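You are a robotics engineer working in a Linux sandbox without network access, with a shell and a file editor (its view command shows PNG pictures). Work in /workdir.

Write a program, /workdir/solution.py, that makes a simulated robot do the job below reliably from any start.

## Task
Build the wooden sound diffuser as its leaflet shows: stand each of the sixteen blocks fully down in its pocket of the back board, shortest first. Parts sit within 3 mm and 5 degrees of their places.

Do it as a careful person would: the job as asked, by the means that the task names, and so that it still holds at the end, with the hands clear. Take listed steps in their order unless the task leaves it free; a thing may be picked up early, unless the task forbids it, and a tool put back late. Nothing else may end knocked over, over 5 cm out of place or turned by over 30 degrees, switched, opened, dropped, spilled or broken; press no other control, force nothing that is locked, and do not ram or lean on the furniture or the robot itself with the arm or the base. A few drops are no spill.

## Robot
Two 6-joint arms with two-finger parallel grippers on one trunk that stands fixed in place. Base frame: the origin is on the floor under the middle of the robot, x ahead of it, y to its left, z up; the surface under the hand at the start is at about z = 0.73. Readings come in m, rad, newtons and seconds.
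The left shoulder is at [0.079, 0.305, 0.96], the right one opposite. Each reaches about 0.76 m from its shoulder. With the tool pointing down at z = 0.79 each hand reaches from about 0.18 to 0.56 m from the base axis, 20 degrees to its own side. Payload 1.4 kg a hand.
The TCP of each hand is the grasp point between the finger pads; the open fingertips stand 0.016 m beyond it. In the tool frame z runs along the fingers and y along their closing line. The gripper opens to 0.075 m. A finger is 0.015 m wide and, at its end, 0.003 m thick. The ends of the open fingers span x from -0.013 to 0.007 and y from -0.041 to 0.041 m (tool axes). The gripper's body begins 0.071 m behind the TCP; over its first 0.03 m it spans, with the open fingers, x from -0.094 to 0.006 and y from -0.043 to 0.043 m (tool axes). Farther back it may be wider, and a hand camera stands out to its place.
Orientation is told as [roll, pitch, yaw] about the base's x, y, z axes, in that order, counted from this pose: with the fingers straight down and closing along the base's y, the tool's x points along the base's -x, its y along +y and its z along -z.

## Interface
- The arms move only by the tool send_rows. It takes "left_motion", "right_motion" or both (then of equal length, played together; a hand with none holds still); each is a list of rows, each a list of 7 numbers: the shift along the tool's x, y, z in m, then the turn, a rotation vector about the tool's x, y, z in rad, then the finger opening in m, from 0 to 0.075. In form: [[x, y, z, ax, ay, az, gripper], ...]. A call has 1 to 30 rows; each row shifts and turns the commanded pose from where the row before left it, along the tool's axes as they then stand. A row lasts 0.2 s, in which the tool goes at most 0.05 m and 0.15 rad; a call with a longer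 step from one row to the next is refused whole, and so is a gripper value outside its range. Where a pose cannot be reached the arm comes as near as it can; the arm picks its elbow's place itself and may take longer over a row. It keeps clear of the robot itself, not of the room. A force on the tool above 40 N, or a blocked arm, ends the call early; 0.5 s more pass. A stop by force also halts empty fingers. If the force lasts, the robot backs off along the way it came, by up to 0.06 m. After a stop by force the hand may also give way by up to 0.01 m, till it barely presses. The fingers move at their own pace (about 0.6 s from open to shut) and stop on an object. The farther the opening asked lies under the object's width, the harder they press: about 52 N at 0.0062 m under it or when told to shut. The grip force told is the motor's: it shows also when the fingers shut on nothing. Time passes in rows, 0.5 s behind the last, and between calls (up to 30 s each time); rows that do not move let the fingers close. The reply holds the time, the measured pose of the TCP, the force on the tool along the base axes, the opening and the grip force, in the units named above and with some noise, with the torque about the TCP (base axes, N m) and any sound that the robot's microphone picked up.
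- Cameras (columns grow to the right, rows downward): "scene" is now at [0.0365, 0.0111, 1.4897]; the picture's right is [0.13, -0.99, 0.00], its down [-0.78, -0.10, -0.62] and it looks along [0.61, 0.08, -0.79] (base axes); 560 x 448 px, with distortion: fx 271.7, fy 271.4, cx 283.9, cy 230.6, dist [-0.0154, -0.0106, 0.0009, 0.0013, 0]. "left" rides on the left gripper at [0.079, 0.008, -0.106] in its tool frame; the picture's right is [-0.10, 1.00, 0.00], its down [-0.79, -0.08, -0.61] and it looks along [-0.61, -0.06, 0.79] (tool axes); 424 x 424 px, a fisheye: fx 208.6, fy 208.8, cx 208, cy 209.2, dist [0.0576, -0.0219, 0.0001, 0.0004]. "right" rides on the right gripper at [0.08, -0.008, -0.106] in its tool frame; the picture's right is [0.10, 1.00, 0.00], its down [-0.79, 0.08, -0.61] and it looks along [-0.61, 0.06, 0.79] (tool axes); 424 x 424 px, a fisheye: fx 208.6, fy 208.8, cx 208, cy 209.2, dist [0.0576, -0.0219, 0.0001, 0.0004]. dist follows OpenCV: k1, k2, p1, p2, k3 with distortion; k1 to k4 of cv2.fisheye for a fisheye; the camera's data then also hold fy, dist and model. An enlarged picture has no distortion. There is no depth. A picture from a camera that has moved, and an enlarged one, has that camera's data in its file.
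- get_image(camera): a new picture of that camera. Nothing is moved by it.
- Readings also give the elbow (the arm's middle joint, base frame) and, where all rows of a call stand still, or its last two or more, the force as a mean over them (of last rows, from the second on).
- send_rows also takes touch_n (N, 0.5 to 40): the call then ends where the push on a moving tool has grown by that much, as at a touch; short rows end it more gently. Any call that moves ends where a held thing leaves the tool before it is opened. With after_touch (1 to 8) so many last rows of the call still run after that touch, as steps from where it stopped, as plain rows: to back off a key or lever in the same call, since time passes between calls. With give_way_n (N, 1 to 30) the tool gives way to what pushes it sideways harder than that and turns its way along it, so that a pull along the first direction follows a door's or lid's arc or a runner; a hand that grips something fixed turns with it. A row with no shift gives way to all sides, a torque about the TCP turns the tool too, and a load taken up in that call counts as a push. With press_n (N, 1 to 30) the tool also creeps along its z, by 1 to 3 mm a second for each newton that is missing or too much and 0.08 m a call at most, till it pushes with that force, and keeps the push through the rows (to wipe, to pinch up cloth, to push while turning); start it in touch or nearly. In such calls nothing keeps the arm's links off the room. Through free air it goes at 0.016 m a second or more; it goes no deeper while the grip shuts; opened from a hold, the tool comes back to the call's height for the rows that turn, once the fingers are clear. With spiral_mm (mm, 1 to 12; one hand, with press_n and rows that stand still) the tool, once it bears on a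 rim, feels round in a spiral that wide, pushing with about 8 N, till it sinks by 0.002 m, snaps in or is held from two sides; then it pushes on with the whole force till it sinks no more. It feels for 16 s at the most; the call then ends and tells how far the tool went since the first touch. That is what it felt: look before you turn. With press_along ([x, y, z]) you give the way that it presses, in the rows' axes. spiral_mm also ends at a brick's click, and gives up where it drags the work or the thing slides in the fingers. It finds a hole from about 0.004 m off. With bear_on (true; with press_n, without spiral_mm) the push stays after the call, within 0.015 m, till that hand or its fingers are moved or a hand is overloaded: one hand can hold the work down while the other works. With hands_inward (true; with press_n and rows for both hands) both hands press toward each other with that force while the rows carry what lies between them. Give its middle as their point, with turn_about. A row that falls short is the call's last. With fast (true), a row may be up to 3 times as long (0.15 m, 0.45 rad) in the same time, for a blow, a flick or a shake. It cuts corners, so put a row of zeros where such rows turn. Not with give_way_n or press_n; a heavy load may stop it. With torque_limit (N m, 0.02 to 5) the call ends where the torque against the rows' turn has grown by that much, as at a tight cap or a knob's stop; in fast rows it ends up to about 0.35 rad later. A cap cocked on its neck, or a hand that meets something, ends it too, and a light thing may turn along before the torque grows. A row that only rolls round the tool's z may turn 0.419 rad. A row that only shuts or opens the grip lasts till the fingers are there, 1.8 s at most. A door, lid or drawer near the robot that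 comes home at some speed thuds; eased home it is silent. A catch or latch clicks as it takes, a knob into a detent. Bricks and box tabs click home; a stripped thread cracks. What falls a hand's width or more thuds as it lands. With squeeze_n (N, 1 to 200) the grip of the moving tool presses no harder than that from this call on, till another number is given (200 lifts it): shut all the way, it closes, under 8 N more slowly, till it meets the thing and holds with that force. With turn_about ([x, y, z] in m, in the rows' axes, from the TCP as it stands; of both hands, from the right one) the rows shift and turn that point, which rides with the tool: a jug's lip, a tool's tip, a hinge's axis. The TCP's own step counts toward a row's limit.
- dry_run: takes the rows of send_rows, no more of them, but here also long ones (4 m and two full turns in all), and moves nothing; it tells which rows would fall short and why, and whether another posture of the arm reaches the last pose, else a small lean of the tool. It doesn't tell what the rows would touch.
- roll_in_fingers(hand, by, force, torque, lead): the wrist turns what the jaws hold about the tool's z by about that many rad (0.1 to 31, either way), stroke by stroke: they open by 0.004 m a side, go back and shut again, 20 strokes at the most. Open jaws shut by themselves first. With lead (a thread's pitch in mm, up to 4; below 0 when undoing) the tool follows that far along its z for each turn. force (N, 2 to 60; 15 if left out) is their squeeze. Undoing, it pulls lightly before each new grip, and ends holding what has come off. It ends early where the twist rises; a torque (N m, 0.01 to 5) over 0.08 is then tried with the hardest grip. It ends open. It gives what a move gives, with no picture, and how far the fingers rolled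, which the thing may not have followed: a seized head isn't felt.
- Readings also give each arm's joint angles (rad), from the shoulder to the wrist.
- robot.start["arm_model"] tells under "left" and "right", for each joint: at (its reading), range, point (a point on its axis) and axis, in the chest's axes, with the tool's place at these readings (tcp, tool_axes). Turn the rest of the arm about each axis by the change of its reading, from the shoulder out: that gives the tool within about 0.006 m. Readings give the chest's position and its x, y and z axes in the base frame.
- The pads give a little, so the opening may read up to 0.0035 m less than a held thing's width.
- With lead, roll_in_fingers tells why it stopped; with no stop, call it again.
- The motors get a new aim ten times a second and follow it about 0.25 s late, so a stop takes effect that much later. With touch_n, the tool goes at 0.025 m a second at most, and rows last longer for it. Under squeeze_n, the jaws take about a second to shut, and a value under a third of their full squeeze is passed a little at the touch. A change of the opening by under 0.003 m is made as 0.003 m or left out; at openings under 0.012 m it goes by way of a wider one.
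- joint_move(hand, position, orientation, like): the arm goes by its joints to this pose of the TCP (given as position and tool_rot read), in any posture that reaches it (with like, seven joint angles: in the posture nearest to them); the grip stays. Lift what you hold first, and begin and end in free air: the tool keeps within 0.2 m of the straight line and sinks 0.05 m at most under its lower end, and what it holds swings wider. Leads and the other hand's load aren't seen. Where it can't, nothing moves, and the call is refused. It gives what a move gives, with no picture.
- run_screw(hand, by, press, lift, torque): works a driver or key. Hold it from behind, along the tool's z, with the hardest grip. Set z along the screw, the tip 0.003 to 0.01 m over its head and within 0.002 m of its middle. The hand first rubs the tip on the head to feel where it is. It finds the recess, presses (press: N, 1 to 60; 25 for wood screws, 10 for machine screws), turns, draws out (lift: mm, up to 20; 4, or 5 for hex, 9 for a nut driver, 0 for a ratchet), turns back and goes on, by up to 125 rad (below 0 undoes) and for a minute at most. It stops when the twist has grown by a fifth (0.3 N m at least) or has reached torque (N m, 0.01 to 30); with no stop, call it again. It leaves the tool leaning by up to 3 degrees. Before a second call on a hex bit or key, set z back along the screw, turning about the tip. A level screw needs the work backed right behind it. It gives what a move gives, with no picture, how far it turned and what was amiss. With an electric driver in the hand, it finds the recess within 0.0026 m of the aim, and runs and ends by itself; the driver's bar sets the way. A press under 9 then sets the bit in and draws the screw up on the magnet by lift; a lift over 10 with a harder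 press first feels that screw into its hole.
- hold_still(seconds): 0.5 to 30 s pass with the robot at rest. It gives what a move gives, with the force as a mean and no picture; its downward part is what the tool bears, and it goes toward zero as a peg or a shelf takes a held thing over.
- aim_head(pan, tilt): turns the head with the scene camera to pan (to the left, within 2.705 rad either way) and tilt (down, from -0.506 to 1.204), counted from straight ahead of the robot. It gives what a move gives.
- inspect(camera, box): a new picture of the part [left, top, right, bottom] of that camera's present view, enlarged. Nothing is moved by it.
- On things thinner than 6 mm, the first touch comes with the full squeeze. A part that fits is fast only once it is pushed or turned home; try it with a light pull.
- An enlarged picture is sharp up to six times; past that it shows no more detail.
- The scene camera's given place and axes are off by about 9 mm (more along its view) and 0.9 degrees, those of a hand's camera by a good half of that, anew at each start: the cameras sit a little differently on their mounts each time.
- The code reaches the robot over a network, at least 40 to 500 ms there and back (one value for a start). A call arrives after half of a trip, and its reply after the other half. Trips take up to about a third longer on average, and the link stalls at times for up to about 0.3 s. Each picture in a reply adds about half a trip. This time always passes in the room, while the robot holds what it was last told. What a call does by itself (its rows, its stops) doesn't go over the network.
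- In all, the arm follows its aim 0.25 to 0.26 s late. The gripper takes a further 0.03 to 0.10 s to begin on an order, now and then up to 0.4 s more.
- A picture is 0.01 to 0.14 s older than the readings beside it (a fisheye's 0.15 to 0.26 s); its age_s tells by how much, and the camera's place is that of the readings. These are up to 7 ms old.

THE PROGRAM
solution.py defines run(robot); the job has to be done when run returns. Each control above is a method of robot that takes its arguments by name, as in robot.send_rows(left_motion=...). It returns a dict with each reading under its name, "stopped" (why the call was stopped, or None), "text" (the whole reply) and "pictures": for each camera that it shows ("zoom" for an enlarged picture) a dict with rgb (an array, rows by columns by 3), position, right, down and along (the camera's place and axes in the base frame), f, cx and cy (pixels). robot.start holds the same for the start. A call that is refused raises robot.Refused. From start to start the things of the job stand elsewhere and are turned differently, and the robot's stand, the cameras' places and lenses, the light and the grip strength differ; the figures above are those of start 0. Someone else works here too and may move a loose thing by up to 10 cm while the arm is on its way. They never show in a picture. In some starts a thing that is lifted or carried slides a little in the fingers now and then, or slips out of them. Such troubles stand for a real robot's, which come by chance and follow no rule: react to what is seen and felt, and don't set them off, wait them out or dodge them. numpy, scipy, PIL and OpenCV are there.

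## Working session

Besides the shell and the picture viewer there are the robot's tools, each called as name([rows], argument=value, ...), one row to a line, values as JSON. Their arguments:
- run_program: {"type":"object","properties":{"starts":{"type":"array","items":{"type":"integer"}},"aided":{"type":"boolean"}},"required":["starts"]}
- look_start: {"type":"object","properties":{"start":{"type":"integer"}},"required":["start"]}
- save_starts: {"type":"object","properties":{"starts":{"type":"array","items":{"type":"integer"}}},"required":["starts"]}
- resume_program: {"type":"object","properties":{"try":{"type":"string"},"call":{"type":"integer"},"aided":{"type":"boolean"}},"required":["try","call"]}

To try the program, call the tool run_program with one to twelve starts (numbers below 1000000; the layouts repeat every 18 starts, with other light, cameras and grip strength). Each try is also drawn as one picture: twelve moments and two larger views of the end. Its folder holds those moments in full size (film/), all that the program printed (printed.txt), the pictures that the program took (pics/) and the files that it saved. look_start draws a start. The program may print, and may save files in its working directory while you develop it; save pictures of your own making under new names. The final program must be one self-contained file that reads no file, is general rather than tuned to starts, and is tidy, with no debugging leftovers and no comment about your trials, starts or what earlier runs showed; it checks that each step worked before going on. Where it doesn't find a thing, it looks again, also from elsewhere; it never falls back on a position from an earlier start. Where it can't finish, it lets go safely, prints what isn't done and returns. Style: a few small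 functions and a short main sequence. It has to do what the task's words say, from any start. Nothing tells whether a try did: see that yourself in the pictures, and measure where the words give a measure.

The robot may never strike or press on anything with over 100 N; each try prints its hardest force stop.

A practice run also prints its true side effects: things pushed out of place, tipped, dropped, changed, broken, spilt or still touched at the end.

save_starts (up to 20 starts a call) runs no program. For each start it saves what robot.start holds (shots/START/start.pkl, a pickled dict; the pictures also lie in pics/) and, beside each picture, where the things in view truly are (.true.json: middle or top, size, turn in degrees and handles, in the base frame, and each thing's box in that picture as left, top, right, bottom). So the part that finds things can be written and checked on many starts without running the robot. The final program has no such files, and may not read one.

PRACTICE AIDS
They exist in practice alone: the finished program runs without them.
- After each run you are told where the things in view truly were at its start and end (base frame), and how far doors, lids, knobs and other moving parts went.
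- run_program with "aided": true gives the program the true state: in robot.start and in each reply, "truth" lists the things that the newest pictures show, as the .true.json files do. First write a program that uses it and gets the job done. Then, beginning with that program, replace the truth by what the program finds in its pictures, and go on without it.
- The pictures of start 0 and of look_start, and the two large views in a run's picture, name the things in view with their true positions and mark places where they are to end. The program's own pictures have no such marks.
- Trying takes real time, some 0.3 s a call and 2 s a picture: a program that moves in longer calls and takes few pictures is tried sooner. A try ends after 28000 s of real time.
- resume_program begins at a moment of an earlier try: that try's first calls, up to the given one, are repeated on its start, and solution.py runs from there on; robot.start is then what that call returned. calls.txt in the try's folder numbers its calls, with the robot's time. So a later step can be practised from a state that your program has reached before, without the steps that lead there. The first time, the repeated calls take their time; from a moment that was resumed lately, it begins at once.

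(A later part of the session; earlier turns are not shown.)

```bash
cd /workdir && cmp solution.py dev/final_054.py && echo same; cat runs/054_start705/printed.txt; wc -l runs/054_start705/calls.txt; sed -n 1,5p runs/054_start705/calls.txt | cut -c1-250; cat dev/tl.py | head -40
```

```text
same
Trying anew: stopped in row 7 (left hand): the held thing left the tool; the commanded pose is now the measured one.
Trying anew: stopped in row 6 (left hand): the held thing left the tool; the commanded pose is now the measured one.
Trying anew: stopped in row 7 (right hand): the held thing left the tool; the commanded pose is now the measured one.
Not done: pockets still empty: orange 1, teal 4, dark 4
1242 runs/054_start705/calls.txt
1 3.8 s send_rows
2 7.2 s send_rows
3 8.3 s aim_head
4 8.4 s get_image
5 8.6 s inspect
import glob,json,sys
run=sys.argv[1]; lo,hi=int(sys.argv[2]),int(sys.argv[3])
calls=[l.split() for l in open(f'/workdir/runs/{run}/calls.txt')]
fs=sorted(glob.glob(f'/workdir/runs/{run}/pics/*zoom.json'),key=lambda f:int(f.split('/')[-1].split('_')[0]))
ins=[c for c in calls if c[3]=='inspect']; last=None
for i,(f,c) in enumerate(zip(fs,ins),1):
    p=[round(x,2) for x in json.load(open(f))['position']]
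    if lo<=i<=hi and p!=last: print(f'p{i} c{c[0]} {float(c[1]):.0f}s','H' if p[2]>1.3 else '%.2f,%.2f,%.2f'%tuple(p),end=' | ')
    last=p
```

View /workdir/runs/054_start705/film.png

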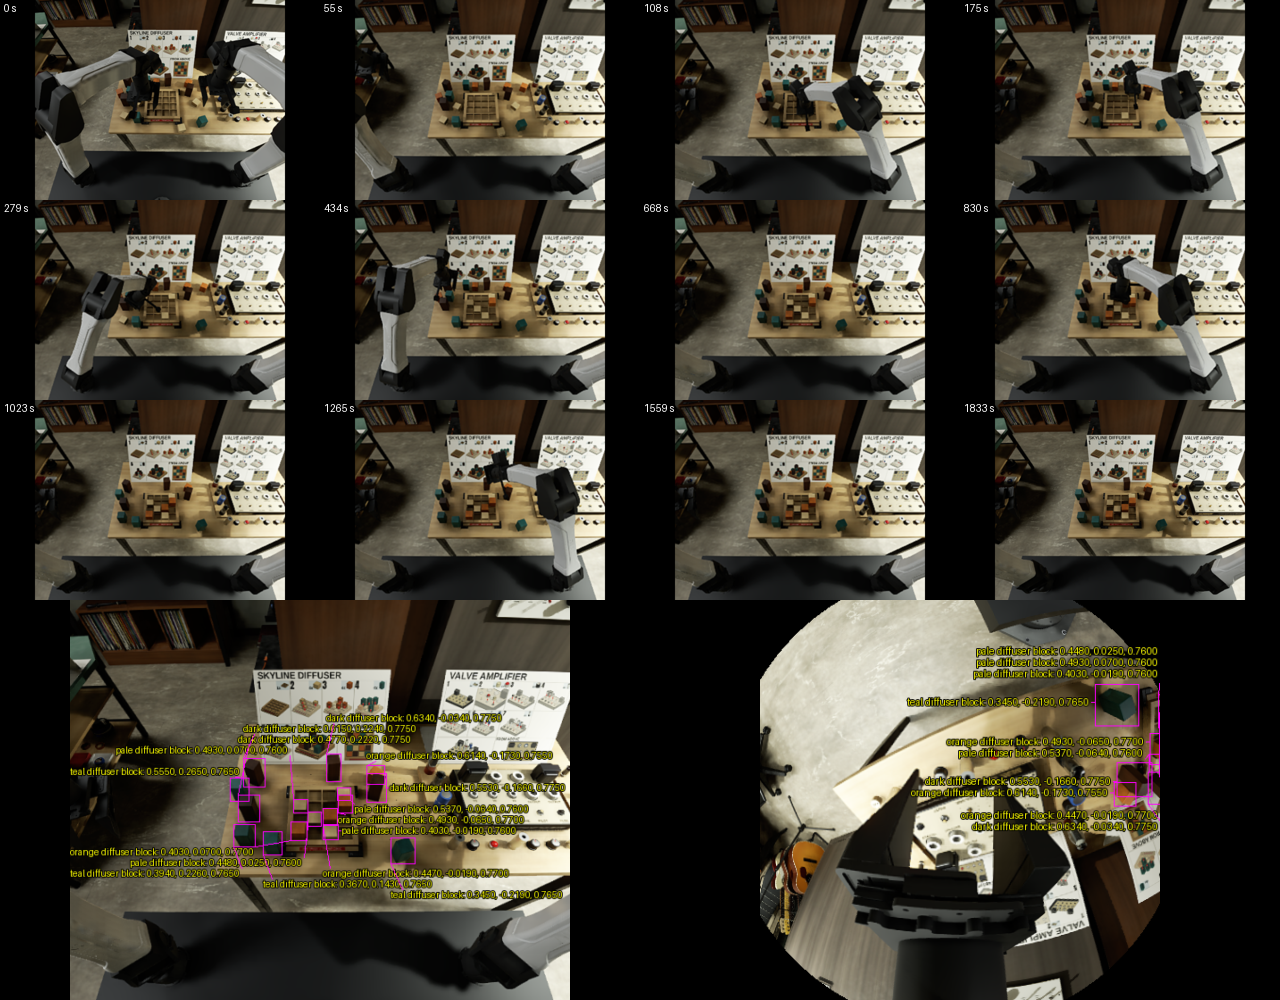

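```bash
cd /workdir && sed -n 420,900p solution.py
```

```text
    score = edges * np.clip(colour / 0.75, 0.65, 1)  # glare can wash the colour out
    return Sighting(on_table(block) if flat else block, score, min(len(agree) / 32, shown.mean()), edges)


def score_of(sighting):
    return sighting.score


def refit_widely(view, block, boxes, stances=None):
    """The same for a block that may be a finger's width from where it was thought to be, or in another stance."""
    steps = np.linspace(-0.012, 0.012, 9)
    if stances is None:
        stances = yawed(np.linspace(-0.2, 0.2, 5)) @ frame(-block.pose[:3, 3]) @ block.pose
    else:
        block = on_table(block._replace(pose=frame(block.pose[:3, 3]) @ stances[0]))
    poses = ranked(view, block.kind, block.pose[:3, 3] + grid(steps, steps, [0]), stances, [], 0.002)
    return max((refit(view, block._replace(pose=pose), boxes) for pose in poses[:6]), key=score_of)


def ranked(view, kind, spots, stances, boxes, blur):
    """All poses of a block at these spots, the likeliest first."""
    poses, half = (frame(spots)[:, None] @ stances).reshape(-1, 4, 4), make_block(kind, None).half
    if not len(poses):
        return poses
    eyes = ((view.pose[:3, 3] - poses[:, None, :3, 3]) @ poses[:, :3, :3])
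    facing = (CUBE_EDGES.mean(1) * eyes > half).any(-1).repeat(2, axis=1)
    return poses[np.argsort(-view.scan(pieces(CUBE_EDGES, 2) * half, poses, blur, facing, boxes))]


def convincing(sighting, boxes, overlap):
    body = apply(sighting.block.pose, BLOCK_SHELL * (sighting.block.half - overlap))
    return sighting.score > LIKELY and sighting.shown > 0.55 and not any(inside(body, box).any() for box in boxes)


def search_flat(view, kind, stances, area, boxes):
    """What looks like blocks of a kind that rest flat on the table, the best first."""
    rise = abs(stances[0, 2, :3]) @ make_block(kind, None).half
    spots = grid(np.arange(*area[0], 0.003), np.arange(*area[1], 0.003), [TABLE + rise])
    probes = spots[:, None] + grid((-0.01, 0.01), (-0.01, 0.01), [rise])
    right = coloured(view.colours(probes), kind)
    spots, probes, right = (array[right.any(1)] for array in (spots, probes, right))
    shown = view.shows(probes, boxes)
    keep = (right & shown).any(1) & (right | ~shown).all(1)
    for box in grown(boxes, 0.012):
        keep &= ~inside(spots - (0, 0, rise - 0.014), box)
    poses, found = ranked(view, kind, spots[keep], stances, boxes, 0.0015), []
    for _ in range(14):
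        if len(poses):
            others = boxes + [sighting.block for sighting in found]
            sighting = refit(view, make_block(kind, poses[0]), others)
            good = convincing(sighting, others, 0.002)
            found += [sighting] * bool(good)
            poses = poses[norm(poses[:, :2, 3] - poses[0, :2, 3], axis=1) > (0.03 if good else 0.008)]
    return sorted(found, key=score_of, reverse=True)


def settle(view, block, boxes, relief):
    """Slides a tumbled block along the line of sight till it rests on something, and fits it there."""
    ray = block.pose[:3, 3] - view.pose[:3, 3]
    poses = frame(np.outer(np.linspace(0.06, -0.06, 61), ray)) @ block.pose
    sunk = shortfall(apply(poses, BLOCK_SHELL * (block.half - 0.002)), relief)
    block = block._replace(pose=poses[np.maximum(sunk, -0.002).argmin()])
    free = refit(view, block, boxes, np.repeat((0.001, 0.1), 3))
    flat = refit(view, on_table(free.block), boxes)
    return flat if is_flat(free.block, 0.008) and flat.score > free.score - 0.1 else free


def search_tumbled(view, kind, spot, boxes, relief):
    """The best fits of a block in any pose near a spot."""
    steps = 0.0045 * np.arange(-4 - kind, 5 + kind)
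    spots = spot + grid(steps, steps, [0]) @ view.pose[:3, :3].T
    poses = ranked(view, kind, spots[coloured(view.colours(spots), kind)], TUMBLED, [], 0.002)
    fits = sorted((refit(view, make_block(kind, pose), boxes) for pose in poses[:30]), key=score_of)
    return [settle(view, fit.block, boxes, relief) for fit in fits[-4:]]


def suspects(view, kind, area, boxes, relief, weight):
    """Spots at which a kind's colour shows and no known thing does, the strongest first."""
    sign, scale = view.blank(np.float32(coloured(view.rgb, kind)), boxes) * weight, view.scale((0.42, 0, TABLE))
    spots = grid(np.arange(*area[0], 0.004), np.arange(*area[1], 0.004), [0.02])
    spots[:, 2] += cv2.blur(relief, (15, 15))[cell_of(spots)]
    strength = view.sample(cv2.GaussianBlur(sign, (0, 0), 0.014 * scale), view.pixels(spots))
    strength *= view.shows(spots, [ROBOT_PLATE])
    for _ in range(8):
        if strength.max() > 0.12:
            spot = spots[strength.argmax()]
            strength[norm(view.pixels(spots) - view.pixels(spot), axis=1) < 0.03 * view.scale(spot)] = 0
            yield spot


# ---------------------------------------------------------------- what is known of the table

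MARGINS = np.array((0.002, 0.004, 0.006, 0.008, 0.012, 0.016))
FITTINGS = [Box(frame((x, y, TABLE - RIM)), np.array((0.022, 0.022, 0.01)))
            for x, y in grid((-0.113, 0.095), (-0.095, 0.095))]
FITTINGS.append(Box(frame((-0.112, 0, TABLE - RIM)), np.array((0.01, BOARD_HALF, 0.016))))
SEATED_SLACK = (0.001, 0.001, 0.002, 0.01, 0.01, 0.02)


def hull(spots):
    """A map of the cells that lie between these spots."""
    return cv2.fillConvexPoly(np.zeros(MAP_SHAPE, np.uint8), cv2.convexHull(np.c_[cell_of(np.array(spots))[::-1]]), 1)


def stereo_heights(left, right, middle, boxes):
    """A height map of all but these boxes, from the depths at which three pictures taken side by side agree."""
    eye, steps = middle.pose[:3, 3], np.arange(200) * CELL
    spots = (grid(steps - 0.03, steps - 0.2, [TABLE]) + eye * (1, 1, 0)).reshape(200, 200, 3)
    tone, shares, costs = middle.sample(middle.tone, middle.pixels(spots)), 1 / np.linspace(0.3, 1.7, 81), []
    for share in shares:
        misses = (view.sample(view.tone, view.pixels(eye + share * (spots - eye))) - tone for view in (left, right))
        cost = sum(np.minimum(norm(miss - 0.7 * cv2.blur(miss, (25, 25)), axis=2), 2.5) for miss in misses)
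        costs.append(cv2.GaussianBlur(cost, (0, 0), 1.5))
    costs = np.array(costs)
    points = eye + shares[costs.argmin(0), None] * (spots - eye)
    standing = costs[shares > 0.97].min(0) - costs.min(0) > 0.5
    points = points[standing & middle.shows(spots, grown(boxes, 0.008)) & left.shows(points) & right.shows(points)]
    heights = np.full(MAP_SHAPE, TABLE, np.float32)
    np.maximum.at(heights, cell_of(points), points[:, 2] + 0.005)  # glass reaches higher than it shows
    return cv2.medianBlur(heights, 5)


class World:
    """The board, the leaflet and the blocks, in a frame in which the board lies level."""

    def __init__(self, board, leaflet):
        self.board, self.leaflet = board, leaflet
        self.slab = Box(board @ frame((0, 0, -0.0145)), np.array((BOARD_HALF, BOARD_HALF, 0.014)))
        self.loose, self.lost, self.seated, self.trusted, self.pattern = [], [], {}, set(), None
        self.area = board[:2, 3, None] + (-0.4, 0.4)  # where blocks are sought
        self.field, self.sought = None, None  # where blocks may be set down; what was last sought in vain
        self.before, self.earlier = None, []  # the head's last picture with all blocks accounted for, and these
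        self.wide, self.change = None, None  # the head's newest picture, and where it differs from that one
        self.counted, self.upset = False, False  # whether all blocks were accounted for once; whether a move failed
        self.bare = stamp(np.full(MAP_SHAPE, TABLE, np.float32),
                          [self.slab, leaflet] + [Box(board @ box.pose, box.half) for box in FITTINGS])
        floors = apply(board, POCKETS[:, None] + grid(*[np.linspace(-0.02, 0.02, 31)] * 2, [0]))
        self.bare[cell_of(floors)] = RIM - POCKET_DEPTH
        self.ground, self.mapped = self.bare, False  # the same with other people's things; whether that is up to date

    def blocks(self, but=None):
        return [block for block in [*self.seated.values(), *self.loose] if block is not but]

    def boxes(self, but=None):
        return [self.slab, self.leaflet, ROBOT_PLATE] + self.blocks(but)

    def point(self, offset):
        return self.board[:3, 3] + offset

    def forget(self, block):
        self.loose = [other for other in self.loose if other is not block]

    def lose(self, block):
        self.forget(block)
        self.lost.append(block)

    def mistrust(self):
        """Has the due blocks sought anew, and the others too if one of them might be a missing one, misread."""
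        missing = self.due() in self.lacking()
        for block in [block for block in self.loose if missing or block.kind == self.due()]:
            self.lose(block)
        self.counted, self.sought = False, None

    def compare(self, wide):
        self.before = self.before or wide
        self.wide, self.change = wide, wide.change(self.before)

    def changed(self, block):
        """Whether the head's picture has changed at a block's place, or can't tell."""
        skin = apply(block.pose, BLOCK_SKIN * block.half)
        skin = skin[self.wide.shows(skin, self.boxes(block)[1:])]
        return len(skin) < 20 or self.wide.sample(self.change, self.wide.pixels(skin)).mean() > 0.2

    def believes(self, sighting):
        """A find counts where such a block stood or the picture has changed, unless three there have proved false."""
        def count_near(blocks):
            return sum(b.kind == block.kind and norm((b.pose - block.pose)[:3, 3]) < 0.02 for b in blocks)

        block = sighting.block
        return (convincing(sighting, self.blocks(), 0.004) and count_near(self.lost) < 3
                and (count_near(self.earlier) or self.changed(block) or is_flat(block) and not self.counted))

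    def credit(self, sighting):
        """Ranks rival fits. A stubby block looks much the same lying, but is unlikely to have fallen over by itself."""
        return sighting.score + is_upright(sighting.block) * (0.02 if self.upset else 0.15)

    def lacking(self):
        """How many blocks of each kind are not accounted for."""
        return {kind: count for kind in (3, 2, 1, 0) if (count := 4 - sum(b.kind == kind for b in self.blocks())) > 0}

    def vacant(self, kind):
        return [pocket for pocket in range(16) if self.pattern[pocket] == kind and pocket not in self.seated]

    def due(self):
        return min(kind for kind in range(4) if self.vacant(kind))

    def seat(self, pocket):
        """The block that belongs in a pocket, as it stands there."""
        kind = self.pattern[pocket]
        return make_block(kind, self.board @ frame(POCKETS[pocket] + (0, 0, HEIGHTS[kind] / 2 - POCKET_DEPTH)))

    def relief(self, but=None):
        return stamp(self.ground.copy(), self.blocks(but))

    def terrain(self, but=None):
        """Height maps of all that stands on the table, widened by each of the margins."""
        relief = self.relief(but)
        return np.array([cv2.dilate(relief, disc(margin / CELL + 0.5)) for margin in MARGINS])

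    def landmarks(self, view, hiding):
        """The known edges that should be in view, and their signs."""
        rims = apply(self.board, RIM_EDGES)
        shown = view.shows(rims, self.boxes()[1:] + hiding).all(1)
        edges = np.concatenate([rims[shown]] + [apply(block.pose, outline(view, block, self.boxes(block) + hiding))
                                                for block in self.blocks()])
        return edges, np.r_[RIM_SIGNS[shown], np.zeros(len(edges) - shown.sum())]

    def refind(self, view, block, hiding):
        """A loose block as a picture shows it."""
        boxes = self.boxes(block) + hiding
        again = refit(view, block, boxes)
        if again.score < LIKELY and (wider := refit_widely(view, block, boxes)).score > LIKELY:
            again = wider
        return again if is_flat(block) else settle(view, again.block, boxes, self.relief(block))

    def follow(self, view, blocks, hiding, within=0):
        """Fits those of these blocks anew that are in view and off by so much. Gives the ones that seem to be gone."""
        gone = []
        for block in [block for block in blocks if len(outline(view, block, self.boxes(block) + hiding)) >= 18]:
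            again = self.refind(view, block, hiding)
            if again.shown > 0.55 and again.score < DOUBTFUL:
                gone.append(block)
            elif again.shown > 0.55 and apart(again.block, block) > within:
                self.forget(block)
                self.loose.append(again.block)
        return gone

    def verdict(self, view, pocket, hiding):
        """1 if the picture shows the right block fully down in a pocket, -1 if it shows that it isn't, else 0."""
        seat = self.seated[pocket]
        seen = refit(view, seat, self.boxes(seat) + hiding, SEATED_SLACK)
        tops = [apply(block.pose, block.half * (0, 0, 1)) for block in (seat, seen.block)]
        shift = norm(view.pixels(tops[0]) - view.pixels(tops[1])) / view.scale(tops[0])
        least, most = (0.4, 0.0045) if pocket in self.trusted else (0.55, 0.003)
        if seen.shown < 0.4:
            return 0
        return 1 if seen.edges > 0.65 and shift < 0.0025 else -1 if seen.edges < least or shift > most else 0

    def suspects(self, view, kind, area, hiding):
        """Where a missing block may be. Only a change in the picture tells one from the leaflet's drawings."""
        weight, drawings = (self.change, []) if view is self.wide else (1, [self.leaflet])
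        return suspects(view, kind, area, drawings + self.boxes()[2:] + hiding, self.relief(), weight)

    def admit(self, block):
        """Takes in a block that was found, as loose unless it stands in a pocket of its kind."""
        for pocket in self.vacant(block.kind):
            if norm((block.pose - self.seat(pocket).pose)[:3, 3]) < 0.004 and is_upright(block):
                self.seated[pocket] = self.seat(pocket)
                return
        self.loose.append(block)
        self.mapped = False


# ---------------------------------------------------------------- the arms

LINKS = np.array([(0, 0, 0), (0.02, 0, 0), (0, 0, 0.264), (0.245, 0, 0.06), (0, 0, -0.074), (0, 0, 0)])
AXES = np.eye(3)[[2, 1, 1, 1, 0, 2]]
TOOL = frame((-0.044, 0, -0.1663)) @ DOWN
LIMITS = np.array([(-1.7, -1.53, -0.95, -3.1, -1.53, -2.05), (1.7, 2.05, 1.48, -0.035, 1.53, 2.05)])
FRICTION = np.array((0.008, 0.017, 0.014, 0.010, 0.009, 0.010))
WRIST_LEAD = np.array((0, 0, 0, 0.55, 0.55, 0.55))
APPROACH, SHOULDER = np.array((0, 0, 0, -1, 1, 1)), np.eye(6)[1]
FINGER = np.array([(0.016, -0.009, 0.003), (0.002, -0.018, 0.005), (-0.016, -0.033, 0.010),
                   (-0.030, -0.053, 0.018), (-0.045, -0.080, 0.032), (-0.070, -0.097, 0.036)])  # z, back, thickness
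FINGER_LINES = np.array([[(6, 0, 15.5), (-4.5, 0, 15.5)], [(-4.5, 0, 15.5), (-16, 0, 3.5)],
                         [(-16, 0, 3.5), (-23, 0, -6)], [(7, 6.3, -7), (7, 2.6, 13.5)],
                         [(7, 11, -21), (7, 6.3, -7)]]) / 1000
PALM = Box(frame((-0.044, 0, -0.085)), np.array((0.052, 0.045, 0.025)))


def pointing(point, yaw, lean):
    """A tool pose that points down, leaning forward by so many degrees."""
    return frame(point, (0, 0, np.radians(yaw))) @ frame(turn=(0, -np.radians(lean), 0)) @ DOWN


@functools.lru_cache(64)
def hand_points(gap):
    """Points all over the fingers, the palm and the camera, in the tool's frame."""
    z = np.r_[np.arange(0.016, -0.03, -0.005), np.arange(-0.034, -0.071, -0.009)]
    back, thick = (np.interp(-z, -FINGER[:, 0], FINGER[:, i]) for i in (1, 2))
    fingers = [np.c_[0.0075 + share * (back - 0.0075), side * (gap / 2 + face * thick), z]
               for side, face, share in grid((-1, 1), (0, 1), np.linspace(0, 1, 5))]
    palm = apply(PALM.pose, grid(np.linspace(-1, 1, 6), np.linspace(-1, 1, 5), (-1, 1)) * PALM.half)
    camera = grid(np.linspace(0.072, 0.106, 3), np.linspace(-0.024, 0.024, 4), (-0.109, -0.141))
    stalk = grid((0.02, 0.037, 0.055), (-0.015, 0.015), [-0.12])
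    return np.concatenate([*fingers, palm, camera, stalk])


def hand_boxes(pose, gap):
    """Boxes that hold the fingers and the palm: what hides the table from the hand's camera."""
    boxes = [Box(frame(((back + 0.008) / 2, side * (gap + thick) / 2, (front + z) / 2)),
                 np.array((0.008 - back, thick + 0.001, front - z)) / 2)
             for (front, _, _), (z, back, thick) in zip(FINGER, FINGER[1:]) for side in (-1, 1)]
    return [Box(pose @ box.pose, box.half) for box in boxes + [PALM]]


class Arm(Camera):
    """One arm. Its joints' offsets are learnt from pictures and their friction from readings."""

    def __init__(self, robot, name):
        super().__init__(robot, name)
        self.side = 1 if name == "left" else -1
        self.root = np.array((0.06, 0.3 * self.side, 0.96))
        self.home = pointing((0.27, 0.45, 1.0), 20, 0) if name == "left" else pointing((0.25, -0.52, 1.0), -30, 0)
        self.errors, self.doubt = np.zeros(9), np.diag(np.r_[[0.025] * 6, [0.015] * 3] ** 2)
        self.bias, self.friction = np.zeros(6), FRICTION
        self.read(robot.start)
        self.aims, self.adrift, self.opening, self.held = self.angles, False, 0.075, None
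        self.mount = inv(self.pose) @ View(self.lens).pose
        self.source, self.failures = None, []  # where the held block was; tool poses at which something went wrong

    def forward(self, angles):
        pose = frame(self.root)
        for i in range(6):
            pose = pose @ frame(LINKS[i], np.multiply.outer(angles[..., i], AXES[i]))
        return pose @ TOOL

    def inverse(self, poses, least_elbow=-np.pi):
        wrist = poses @ inv(TOOL)
        x, y, z = np.moveaxis(wrist[..., :3, 3] - self.root, -1, 0)
        swing = np.arctan2(y, x)
        turn = yawed(-swing) @ wrist
        pitch = np.arctan2(turn[..., 0, 2], turn[..., 2, 2])
        out, up = np.hypot(x, y) - 0.02 + 0.074 * np.sin(pitch), z + 0.074 * np.cos(pitch)
        upper, fore = norm(LINKS[2]), norm(LINKS[3])
        kink = np.arctan2(LINKS[3, 0], LINKS[3, 2])
        bend = np.arccos(np.clip((out ** 2 + up ** 2 - upper ** 2 - fore ** 2) / (2 * upper * fore), -1, 1))
        bend = np.maximum(bend, least_elbow + kink)
        shoulder = np.arctan2(out, up) - np.arctan2(fore * np.sin(bend), upper + fore * np.cos(bend))
        elbow = bend - kink
        return np.stack([swing, shoulder, elbow, pitch - shoulder - elbow,
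                         -np.arcsin(turn[..., 1, 2].clip(-1, 1)), np.arctan2(turn[..., 1, 0], turn[..., 1, 1])], -1)

    def pose_at(self, angles):
        """Where the tool truly is at these readings."""
        return frame(self.errors[6:]) @ self.forward(angles + self.errors[:6])

    def angles_for(self, poses, least_elbow=-np.pi):
        return self.inverse(frame(-self.errors[6:]) @ poses, least_elbow + self.errors[2]) - self.errors[:6]

    @property
    def pose(self):
        return self.pose_at(self.angles)

    @property
    def eye(self):
        return self.pose @ self.mount

    def rates(self, point):
        """How a point that rides with the tool shifts and turns as each joint turns."""
        moves = self.pose_at(self.angles + 1e-5 * np.eye(6)) @ inv(self.pose)
        return np.array([np.r_[apply(move, point) - point, twist(move)[3:]] for move in moves]).T / 1e-5

    def learn(self, pose):
        """Takes in where a picture has shown the tool to be."""
        self.doubt += np.diag(np.r_[[0.004] * 6, [0.0005] * 3] ** 2)
        for _ in range(2):
            rates = np.c_[self.rates(self.pose[:3, 3]), np.eye(6, 3)]
            miss = np.r_[(pose - self.pose)[:3, 3], twist(pose @ inv(self.pose))[3:]]
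            noise = np.diag(np.repeat((1e-4, 5e-4), 3) ** 2)
            gain = self.doubt @ rates.T @ inv(rates @ self.doubt @ rates.T + noise)
            self.errors += gain @ miss
        self.doubt -= gain @ rates @ self.doubt

    def read(self, reply):
        turn = Rotation.from_euler("xyz", reply[self.name + "_tool_rot"]).as_rotvec()
        self.angles = self.inverse(frame(reply[self.name + "_position"], turn) @ DOWN)
        self.gap, self.joints = reply[self.name + "_finger_gap"], reply[self.name + "_joint angles"]

    def rows(self, aims):
        """Rows that take the commanded pose through these joint angles."""
        rows, start = [], self.forward(self.aims)
        for goal in self.forward(np.array(aims)):
            step = twist(inv(start) @ goal)
            for left in range(int(max(norm(step[:3]) / 0.049, norm(step[3:]) / 0.148)) + 1, 0, -1):
                step = twist(inv(start) @ goal) / left
                start = start @ frame(step[:3], step[3:])
                rows.append([*map(float, step), float(self.opening)])
        return rows

    def send(self, aims):
        rows, self.aims = self.rows(aims), aims[-1]
        for first in range(0, len(rows), 30):
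            reply = self.robot.send_rows(**{self.name + "_motion": rows[first:first + 30]})
            self.read(reply)
            self.adrift |= "out of reach" in reply["text"]
            if reply["stopped"]:
                self.halt(reply["stopped"])

    def halt(self, reason):
        self.aims = self.angles + self.bias
        self.reset()
        raise Mishap(reason)

    def reset(self):
        """Makes the commanded pose known again: it shifts where a call ends early or falls short."""
        self.adrift, pose = False, self.forward(self.aims)
        turn = Rotation.from_matrix((pose @ DOWN)[:3, :3]).as_euler("xyz")
        try:
            self.read(self.robot.joint_move(hand=self.name, position=pose[:3, 3].tolist(), orientation=turn.tolist(),
                                            like=[float(angle) for angle in self.joints]))
        except self.robot.Refused:  # the hand is too near the robot's body
            self.drive([self.reach(frame((0.015, 0, 0.005)) @ self.pose)], 2)
            raise

    def drive(self, path, rest):
        """Goes through joint angles, a row for each, leading each joint by what its friction holds it back."""
        moves = np.diff([self.angles, *path], axis=0)
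        senses = np.sign(moves) * (abs(moves) > 1e-4)
        aims = path + self.bias + self.friction * senses + WRIST_LEAD * np.r_[moves[1:], np.zeros((1, 6))]
        self.send([*aims] + [aims[-1]] * rest)
        return senses[-1], path[-1] - self.angles

    def follow(self, corners, speed, rest=2):
        """Goes through these joint angles at an even speed."""
        corners = np.array([self.angles, *corners])
        poses = self.forward(corners)
        steps = np.array([twist(step) for step in inv(poses[:-1]) @ poses[1:]])
        way = np.r_[0, np.cumsum(np.maximum(norm(steps[:, :3], axis=1), 0.3 * norm(steps[:, 3:], axis=1)) + 1e-9)]
        marks = np.r_[min(way[-1] / 9, 0.001), np.linspace(0, way[-1], int(way[-1] / (0.2 * speed)) + 2)[1:]]
        senses, miss = self.drive(np.array([np.interp(marks, way, joint) for joint in corners.T]).T, rest)
        if rest and abs(miss).max() > 0.12:
            self.halt("the arm does not get where it was sent")
        if rest and abs(miss).max() < 0.025:
            lesson = 0.2 * miss.clip(-0.006, 0.006) * abs(senses)
            self.bias += lesson
            self.friction = np.clip(self.friction + senses * lesson, FRICTION / 2, FRICTION * 1.7)

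    def holds(self):
        return bool(self.held) and WIDTH - 0.003 < self.gap < 2 * abs(self.held.pose[1, :3]) @ self.held.half + 0.002

    def reach(self, poses):
        return np.clip(self.angles_for(poses, LIMITS[0, 2] + 0.02), LIMITS[0] + 0.02, LIMITS[1] - 0.02)

    def slide(self, pose, speed, rest=2):
        """Goes to a pose along a straight line."""
        start, shares = self.pose, np.linspace(0, 1, 7)[1:, None]
        step = twist(inv(start) @ pose) * shares
        self.follow(self.reach(start @ frame(step[:, :3], step[:, 3:])), speed, rest)

    def trim(self, miss, within):
        """Clears a miss in x, y and yaw by the wrist alone. Joints stick, so each try backs off and comes again."""
        aims = self.angles + self.bias
        aims += (self.aims - aims) * (0.5, 1, 0.5, 0, 0, 0) + self.friction * APPROACH
        stroke = APPROACH * (2 * FRICTION + 0.013)
        for attempt in range(8):
            error, point = miss()
            if norm(error * (1, 1, 0.03)) < within * (1 + attempt / 5):
                break
            turns = np.linalg.solve(self.rates(point)[[0, 1, 5], 3:], error).clip(-0.06, 0.06)
            aims[3:] += turns * (1 if attempt < 2 else 0.7)
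            self.send([aims + share * stroke for share in (-1, -1, -1, 0.45, -0.3, -0.3, -0.3)])
        if norm(miss()[0] * (1, 1, 0.03)) > 0.006:
            self.halt("the hand can't be lined up")

    def grip(self, opening):
        self.opening = opening
        self.drive([self.angles], 4)

    def boxes(self, held=True):
        """The hand and what it holds."""
        load = [Box(self.pose @ self.held.pose, self.held.half + 0.002)] if self.held and held else []
        return hand_boxes(self.pose, self.gap) + load


# ---------------------------------------------------------------- planning

Move = namedtuple("Move", "cost arm block grasp width goal pocket")
TURNS = frame(turn=Rotation.create_group("O").as_rotvec())
SAME_STANCE = TURNS[abs(TURNS[:, 2, 2]) > 0.9]
LEANS = np.radians([-50, -45, -40, -35, -25, -15, -8, -2, 4, 10, 15, 20, 25, 30, 35, 40, 45, 50, 55])
```

```bash
cd /workdir && sed -n 900,1290p solution.py
```

```text
LEANS = np.radians([-50, -45, -40, -35, -25, -15, -8, -2, 4, 10, 15, 20, 25, 30, 35, 40, 45, 50, 55])
FINGERS = hand_points(WIDTH)[:, 2] > -0.059
DIAGONAL, COMFORT = 0.055, 4.2


def grasps(block, width):
    """Tool poses at which the fingers hold a block from above, by two faces or two edges, and a cost for each."""
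    poses, costs = [], []
    turns = TURNS if width == WIDTH else yawed(np.pi / 4) @ SAME_STANCE
    for turn in turns[(block.pose @ turns)[:, 2, 2] > 0.55]:
        half = abs(turn[:3, :3].T) @ block.half
        play = (width == WIDTH) * max(half[0] - 0.02, 0.009 * (block.pose[0, 3] < 0.21))
        depths = (0.014, 0.024) if abs(2 * half[1] - width) < 0.002 else ()
        for lean, depth, shift in grid(LEANS, depths, (-play, 0, play) if play > 0.001 else [0]):
            pad = half[2] - depth + 0.008 * (np.cos(lean) + abs(np.sin(lean)))
            poses.append(turn @ frame((shift, 0, pad), (0, -lean, 0)) @ DOWN @ frame((0, 0, -0.008)))
            costs.append(3 * (lean - 0.2) ** 2 + 0.004 / depth + 0.5 * (shift != 0) + 2 * (width != WIDTH))
    poses = np.reshape(poses, (-1, 4, 4))
    clear = ~inside(apply(poses, hand_points(width)[~FINGERS]), Box(np.eye(4), block.half + 0.008)).any(1)
    return poses[clear], np.array(costs)[clear]


def spare(angles):
    """How far the joints are from their limits."""
    return np.minimum(angles - LIMITS[0], LIMITS[1] - angles).min(-1)


def body_shortfall(arm, angles):
    """How far the hand would have to move out to clear the robot's shoulder, and up to clear its plate."""
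    as_read_and_true = np.array([arm.forward(angles), arm.pose_at(angles)])
    x, y, z = np.moveaxis(apply(as_read_and_true, hand_points(DIAGONAL)), -1, 0)
    out = np.interp(z, (0.92, 0.95), (0.035, 0.055)) - np.hypot(x - arm.root[0], y - arm.root[1])
    up = (PLATE_TOP + 0.012) * (x < PLATE_EDGE + np.where(z > PLATE_UNDERSIDE, 0.004, -0.02)) - z
    return out[0].max(-1), up.max((0, -1))


def backed(poses, rise):
    """Where the hand comes down from: higher up in the plane of its fingers, and clear of the robot's plate."""
    way = np.multiply.outer(np.clip(18 * (0.22 - poses[..., 0, 3]), 0, 0.7), (1, 0, 0)) + (0, 0, 1)
    way -= (way * poses[..., :3, 1]).sum(-1, keepdims=True) * poses[..., :3, 1]
    return frame(rise * way / way[..., 2:]) @ poses


def room(poses, terrain, width, part=slice(None)):
    """The widest margin that the hand, or a part of it, keeps from everything with its fingers opened by as much."""
    margins, free = np.zeros(len(poses)), np.arange(len(poses))
    for margin, heights in zip(MARGINS, terrain):
        hand = hand_points(min(width + 2 * margin, 0.075))[part]
        free = free[shortfall(apply(poses[free], hand), heights) < -0.002 - margin / 8]
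        margins[free] = margin
    return margins


def blind(arm, poses):
    """Whether the robot's plate hides each pose's place from the hand's camera on the way down."""
    eyes, spots = (backed(poses, 0.035) @ arm.mount)[:, :3, 3], poses[:, :3, 3]
    share = np.clip((eyes[:, 2] - PLATE_TOP) / (eyes[:, 2] - spots[:, 2]), 0, 1)
    return eyes[:, 0] + share * (spots[:, 0] - eyes[:, 0]) < PLATE_EDGE + 0.005


def effort(arm, poses, terrain, width, rise=0.07):
    """A cost for coming down to each pose from so high; endless where the arm can't."""
    costs = np.full(len(poses), np.inf)
    able = np.nonzero(poses[:, 2, 2] < -0.5)[0]
    if len(able):
        angles = arm.angles_for(np.array([backed(poses[able], share * rise) for share in (0, 0.4, 1)]))
        slack = spare(angles).min(0)
        near = (slack > 0.04) & (poses[able, 0, 3] < 0.34)
        if near.any():
            slack[near] *= np.max(body_shortfall(arm, angles[:, near]), (0, 1)) < 0
        able, slack = able[slack > 0.04], slack[slack > 0.04]
    if len(able):
        with np.errstate(divide="ignore"):
            costs[able] = (0.008 / room(poses[able], terrain, width)) ** 2 + 0.03 / slack + 6 * blind(arm, poses[able])
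    for failure in arm.failures:
        costs += np.maximum(2.5 - 6 * norm((poses - failure)[:, :3] * (1, 1, 1, 15), axis=(1, 2)), 0)
    return costs


def easiest(arm, block, holds, width, taking, goal, terrain):
    """The best of these holds for bringing a block to a goal, any way round."""
    ends = goal @ SAME_STANCE
    poses = (ends[:, None] @ holds).reshape(-1, 4, 4)
    costs = effort(arm, poses, terrain, width, max(0.07, 0.02 + HEIGHTS[block.kind])).reshape(len(ends), -1) + taking
    end, hold = np.unravel_index(costs.argmin(), costs.shape)
    return Move(costs.min(), arm, block, holds[hold], width, ends[end], None)


def moves(arms, world, block, goals, width=WIDTH):
    """For each goal the easiest way to bring the block there with one grip."""
    best = [Move(np.inf, None, block, None, width, goal, None) for goal in goals]
    terrain, (holds, base) = world.terrain(block), grasps(block, width)
    for arm in arms:
        taking = base + effort(arm, block.pose @ holds, terrain, width)
        able = np.isfinite(taking)
        for i, goal in enumerate(goals if able.any() else ()):
            if taking.min() < best[i].cost:
                move = easiest(arm, block, holds[able], width, taking[able], goal, terrain)
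                best[i] = move if move.cost < best[i].cost else best[i]
    return best


def placements(arms, world, blocks):
    """A move into a pocket for each of these blocks of one kind, with the pockets shared out for the best."""
    others = stamp(world.ground.copy(), [b for b in world.loose if all(b is not block for block in blocks)])
    pockets = [pocket for pocket in world.vacant(blocks[0].kind)
               if shortfall(apply(world.board, POCKETS[pocket] + BLOCK_SHELL * (0.021, 0.021, 0)), others) < 0.002]
    table = [moves(arms, world, block, [world.seat(pocket).pose for pocket in pockets]) for block in blocks]
    costs = np.array([[min(move.cost, 99) for move in row] for row in table])
    return [table[i][j]._replace(pocket=pockets[j]) for i, j in zip(*linear_sum_assignment(costs))]


def resting(block, spot, stances):
    """The poses in which a block touches the table at a spot."""
    return raised(frame(spot) @ stances, TABLE - spot[2] + abs(stances[:, 2, :3]) @ block.half)


def on_edge(block):
    """Stances from which a block settles onto its foot by itself. They ask for less of a turn from lying."""
    return yawed(np.radians(np.arange(0, 360, 30))) @ frame(turn=(0, np.arctan(WIDTH / HEIGHTS[block.kind]) / 2, 0))


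def free_places(world, block, stances):
    """Poses in which a block could be set down on the table, at the most open spots."""
    empty = np.uint8(world.relief(block) < TABLE + 0.003)
    clearance = CELL * cv2.distanceTransform(empty, cv2.DIST_L2, 5) * world.field
    rule_out(clearance, block.pose, 0.025)
    places = []
    while len(places) < 10 and clearance.max() > norm((stances[0, :2, :3] * block.half).sum(1)) + 0.006:
        spot = frame((*MAP_CORNER + CELL * np.array(np.unravel_index(clearance.argmax(), MAP_SHAPE)), 0))
        rule_out(clearance, spot, 0.05)
        places.append(resting(block, spot[:3, 3], stances))
    return places


def relays(arms, world, block, stances, width=WIDTH):
    """For each free spot the easiest way to set the block down there, the best first."""
    goals = [pose for place in free_places(world, block, stances) for pose in place]
    options = moves(arms, world, block, goals, width)
    spots = [options[first:first + len(stances)] for first in range(0, len(options), len(stances))]
    return sorted((move for move in (min(spot, key=cost_of) for spot in spots) if move.arm), key=cost_of)


def cost_of(move):
    return move.cost


def imagined(world, move):
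    """The world as it would be after a block was set down."""
    after = copy.copy(world)
    after.forget(move.block)
    after.loose.append(on_table(move.block._replace(pose=move.goal)))
    return after


def set_aside(arms, world, block):
    """Ways to stand a block on a free spot, or else to lay it down where it can be stood up afterward."""
    options = relays(arms, world, block, UPRIGHT[::3])
    for stances, width in [(UPRIGHT[::3], DIAGONAL)] + [(on_edge(block), WIDTH)] * (not is_upright(block)):
        if not options or options[0].cost > COMFORT:
            options = sorted(options + relays(arms, world, block, stances, width), key=cost_of)
    if options:
        return options
    for move in relays(arms, world, block, LYING[::3]):
        after = imagined(world, move)
        goals = resting(block, move.goal[:3, 3], np.r_[UPRIGHT[::3], on_edge(block)])
        standing = min(map(cost_of, moves(arms, after, after.loose[-1], goals)))
        options.append(move._replace(cost=move.cost + min(standing, 20)))
    return sorted(options, key=cost_of)


def nearest_rest(arm, world):
    """The handiest pose in which to set down the block that a hand holds: upright if possible, else where it was."""
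    block, terrain = arm.held._replace(pose=arm.pose @ arm.held.pose), world.terrain()
    places = free_places(world, block, UPRIGHT[::3]) + free_places(world, block, LYING[::3])
    options = [easiest(arm, block, inv(arm.held.pose)[None], round(arm.gap, 3),
                       5 * norm((goal - block.pose)[:2, 3]) - 4 * abs(goal[2, 2]), goal, terrain)
               for place in places for goal in place]
    move = min(options, key=cost_of, default=None)
    return move.goal if move and move.cost < np.inf else arm.source


def in_the_way(arms, world, block):
    """What the best grip on a block costs, with the clearing of its way, and the loose blocks to be cleared."""
    bare, others = copy.copy(world), [other for other in world.loose if other is not block]
    bare.loose, best = [], (np.inf, [])
    maps = [stamp(np.zeros(MAP_SHAPE), grown([other], MARGINS[3])) for other in others]
    for width in (WIDTH, DIAGONAL):
        holds, costs = grasps(block, width)
        costs += np.min([effort(arm, block.pose @ holds, bare.terrain(), width) for arm in arms], axis=0)
        points = apply(block.pose @ holds, hand_points(width + 2 * MARGINS[3]))
        met = np.reshape([shortfall(points, heights) > 0 for heights in maps], (len(maps), len(holds)))
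        costs += 2.5 * met.sum(0)
        if costs.min(initial=np.inf) < best[0]:
            best = costs.min(), list(itertools.compress(others, met[:, costs.argmin()]))
    return best


def detours(arms, world, due):
    """Ways to set a due block or one that is in the way down elsewhere, costed with what is left to do then."""
    queue = list(due)
    for rank, block in enumerate(queue):
        options, is_due = set_aside(arms, world, block), rank < len(due)
        if is_due or not options or options[0].cost > COMFORT:
            queue += [other for other in in_the_way(arms, world, block)[1] if all(other is not b for b in queue)]
        for move in options if is_due else options[:4]:
            after = imagined(world, move)
            left = [other for other in after.loose if other.kind == due[0].kind]
            later = min(map(cost_of, placements(arms, after, left)), default=np.inf)
            if later > COMFORT:
                later = min(later, (12 if is_due else 3) + min(in_the_way(arms, after, other)[0] for other in left))
            yield move._replace(cost=move.cost + later)


def next_move(arms, world, patience):
    """Fallen blocks go back to the table, then the shortest go in, by a detour if need be. None if nothing can go."""
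    for block in sorted((block for block in world.loose if not is_flat(block)), key=lambda block: -block.pose[2, 3]):
        for move in set_aside(arms, world, block):
            return move
    due = [block for block in world.loose if block.kind == world.due()]
    options = [move for move in placements(arms, world, due) if move.arm] if due else []
    if not options or patience and min(map(cost_of, options)) > COMFORT:
        options += detours(arms, world, due)
    return min(options, key=cost_of, default=None)


# ---------------------------------------------------------------- getting about

CLEARANCE, CRUISE = 0.015, 0.85
SLIDE = 0.011  # more room above standing things, as a held block may slide down in the fingers
BOWS = np.outer((-0.03, 0.03, -0.06, 0.06, -0.09, 0.09), np.sin(np.linspace(0, np.pi, 41)) ** 0.7)


def cleared(arm, line, heights):
    """A way through joint angles, lifted on ramps over all that is in it. None if the arm can't clear it."""
    points, floor = hand_points(max(arm.gap, arm.opening)), np.maximum(heights, CRUISE - CLEARANCE)
    if arm.held:
        points = np.r_[points, apply(arm.held.pose, BLOCK_SHELL * arm.held.half)]
        floor = heights + SLIDE * (heights > RIM + 0.01)
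    poses = arm.pose_at(line)
    way = np.r_[0, np.cumsum(norm(np.diff(apply(poses, points), axis=0), axis=2).max(1))]

    def lack(angles, heights):
        out, up = body_shortfall(arm, angles)
        up = np.maximum(shortfall(apply(arm.pose_at(angles), points), heights), up - 0.008) + CLEARANCE
        return np.c_[out + np.minimum(way, way[-1] - way).clip(0, CLEARANCE), 0 * out, up]

    bulge, path = np.zeros((len(line), 3)), line
    for _ in range(8):
        needed = lack(path, floor)
        if needed.max() < 0.002:
            break
        bulge = (bulge + np.maximum(needed, 0) - abs(way - way[:, None])[..., None]).max(1)
        path = arm.reach(frame(bulge) @ poses)
    return path if lack(path, heights).max() <= CLEARANCE / 2 else None


def hazard(arm, world, path):
    """Rates a way for the held block: the longer, the higher and the nearer to the edge of the kit, the worse."""
    spots = (arm.pose_at(path) @ arm.held.pose)[:, :3, 3]
    inward = CELL * cv2.distanceTransform(world.field, cv2.DIST_L2, 5)[cell_of(spots)]
    falls = np.maximum(spots[:, 2] - HEIGHTS[arm.held.kind] / 2 - TABLE, 0.01) * np.exp(-inward / 0.08)
    return falls.mean() * (0.3 + norm(np.diff(spots, axis=0), axis=1).sum())


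def travel(arm, world, goal):
    """Crosses to a pose or above it. A held block stays low, so that it can't fall far, and may go round things."""
    if arm.adrift:
        arm.reset()
    lines, heights = [np.linspace(arm.angles, arm.reach(goal), 41)], world.terrain()[-1]
    if arm.held:
        poses = arm.pose_at(lines[0])
        across = np.cross((poses[-1] - poses[0])[:3, 3], (0, 0, 1))
        bowed = frame(BOWS[..., None] * across / (norm(across) + 1e-9)) @ poses
        lines += [line for line in arm.angles_for(bowed) if spare(line).min() > 0.03]
    paths = [path for line in lines if (path := cleared(arm, line, heights)) is not None]
    if not paths:
        raise Mishap("there is no free way for the hand")
    path = min(paths, key=lambda path: hazard(arm, world, path)) if arm.held else paths[0]
    if norm((arm.pose_at(path[0]) - arm.pose)[:3, 3]) > 0.002:
        arm.slide(arm.pose_at(path[0]), 0.06, 0)
    arm.follow(path[1:], 0.1 if arm.held else 0.2)


def park(arms, world):
    for arm in arms:
        if norm((arm.pose - arm.home)[:3, 3]) > 0.08:
            travel(arm, world, arm.home)
            arm.reset()


# ---------------------------------------------------------------- looking

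WIDE_LOOK, BOARD_LOOK = ((0.03, -0.04, 0.02), 150), ((0, 0, 0.03), 55)
CLOSE_LOOKS = (((0.03, 0.12, 0.015), 105), ((0.03, -0.17, 0.015), 105))
BOARD_VIEWS = (((-0.08, 0.06, 0.14), -40, 8), ((0.02, 0, 0.17), -40, 15), ((0.02, 0, 0.19), -25, 20),
               ((-0.05, 0.03, 0.16), -15, 10), ((0.02, 0, 0.18), -55, 10))
SWEEPS = (((0.3, 0.16, 0.94), -70, 0), ((0.3, 0.25, 0.9), -20, -25), ((0.45, 0.14, 0.94), -20, 15),
          ((0.45, 0.3, 0.94), 0, 15), ((0.36, 0.32, 0.96), 50, 5))


def look(arm, world, target, size, spread=0.015, needed=True):
    """A picture from the hand, set right by what is known to be in it. The arm learns from it where it is."""
    view = arm.picture(target, size)
    known = view.register(*world.landmarks(view, arm.boxes()), target, spread)
    if known:
        arm.learn(view.pose @ inv(arm.mount))
    elif needed:
        raise Mishap("the hand's camera does not show what was expected")
    return view


def locate_board(head):
    """Finds the board, whose front edge faces the robot, and sets the head's pose and colours right by it."""
    head.gains = 1
    board = find_board(head.picture((0.43, -0.03, RIM), 130), (0.42, -0.02), 0.2, np.radians(np.arange(-44, 45, 4)))
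    if board is not None:
        view = head.picture(board[:3, 3], 55)
        board = find_board(view, board[:2, 3], 0.01, [twist(board)[5]])
    if board is None:
        raise Mishap("the board is not to be seen")
    head.gains, eye = balance(view, board), head.eye[:3, 3]
    level = frame(eye + (board[:3, 3] - eye) * (RIM - eye[2]) / (board[2, 3] - eye[2])) @ yawed(twist(board)[5])
    head.eye = level @ inv(board) @ head.eye
    back = inv(find_plate(head.picture((PLATE_EDGE, 0, PLATE_TOP), 130)))
    head.eye = back @ head.eye
    return back @ level


def discover(head):
    """Finds the board, the leaflet and its pattern, and the blocks that the head can see."""
    board = locate_board(head)
    view = head.picture(board[:3, 3] + (0.3, 0, 0.1), 90)
    leaflet = find_leaflet(view, board)
    if leaflet is None:
        raise Mishap("the leaflet is not to be seen")
    world = World(board, leaflet)
    views = [head.picture(world.point(offset), size) for offset, size in (*CLOSE_LOOKS, WIDE_LOOK)]
    for least, picture in itertools.product((SURE, LIKELY), views):
        for kind, count in world.lacking().items():
            fits = search_flat(picture, kind, UPRIGHT, world.area, world.boxes())
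            world.loose += [fit.block for fit in fits[:count] if fit.score > least]
    world.pattern = read_map(view, leaflet, world.blocks())
    spots = np.array([board[:2, 3]] + [block.pose[:2, 3] for block in world.loose])
    world.field, world.area = hull(spots), np.c_[spots.min(0) - 0.12, spots.max(0) + 0.12]
    return world


def sight_fingers(arm):
    """A picture of the open fingers, where it puts the camera on the hand, and how well the fingers fit it."""
    view = arm.picture(apply(arm.pose, np.array((0, 0, 0.06))), 125)
    lines, shifts = pieces(FINGER_LINES + (0, arm.gap / 2, 0), 4), np.arange(-0.02, 0.021, 0.002)
    fingers, score = view.locate(np.r_[lines, lines * (1, -1, 1)], arm.pose @ frame(grid(shifts, shifts, shifts)),
                                 np.repeat((0.006, 0.001), 3), 0.003)
    return view, inv(fingers) @ view.pose, score


def calibrate(arm, world):
    """Finds where the fingers are in the hand's camera, as two backgrounds agree on it, and where the hand truly is."""
    mounts = []
    for spot, yaw, lean in BOARD_VIEWS:
        travel(arm, world, pointing(world.point(np.multiply(spot, (1, arm.side, 1))), yaw * arm.side, lean))
        view, mount, score = sight_fingers(arm)
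        mounts += [(score, mount)] * bool(score > 0.7)
        agreeing = [other for other in mounts if norm((other[1] - mount)[:3, 3]) < 0.003]
        if len(agreeing) < 2:
            continue
        board = find_board(view, world.board[:2, 3], 0.06, np.linspace(-0.1, 0.1, 5) + twist(world.board)[5])
        if board is not None:
            arm.mount, arm.gains = max(agreeing, key=lambda other: other[0])[1], arm.gains * balance(view, board)
            arm.learn(world.board @ inv(board) @ view.pose @ inv(arm.mount))
            look(arm, world, world.point(0), 125)
            if not world.pattern:
                view = look(arm, world, world.point((0.2, -0.1, 0.02)), 120, needed=False)
                world.pattern = read_map(view, world.leaflet, world.blocks() + arm.boxes())
            return park([arm], world)
    raise Mishap(f"the {arm.name} hand's camera does not make out its fingers and the board")


def look_down(arms, world, spot, yaw=-20):
    """Brings the nearer hand above a spot, looking past the robot's plate. Gives that arm and its picture."""
    arm = arms[int(spot[1] < world.board[1, 3])]
    park([other for other in arms if other is not arm], world)
    lean = np.interp(spot[0], (0.21, 0.25, 0.45, 0.62), (-25, 10, 10, 45))
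    aim = pointing((max(spot[0], 0.21) + 0.045, spot[1], RIM), yaw * arm.side, lean)
    travel(arm, world, aim @ frame((0, 0, -0.14)))
    return arm, look(arm, world, spot, 110, needed=False)


def vantages(head, arms, world, kind):
    """Ever more pictures in which a missing block might show, each with its camera and the area to be searched."""
```

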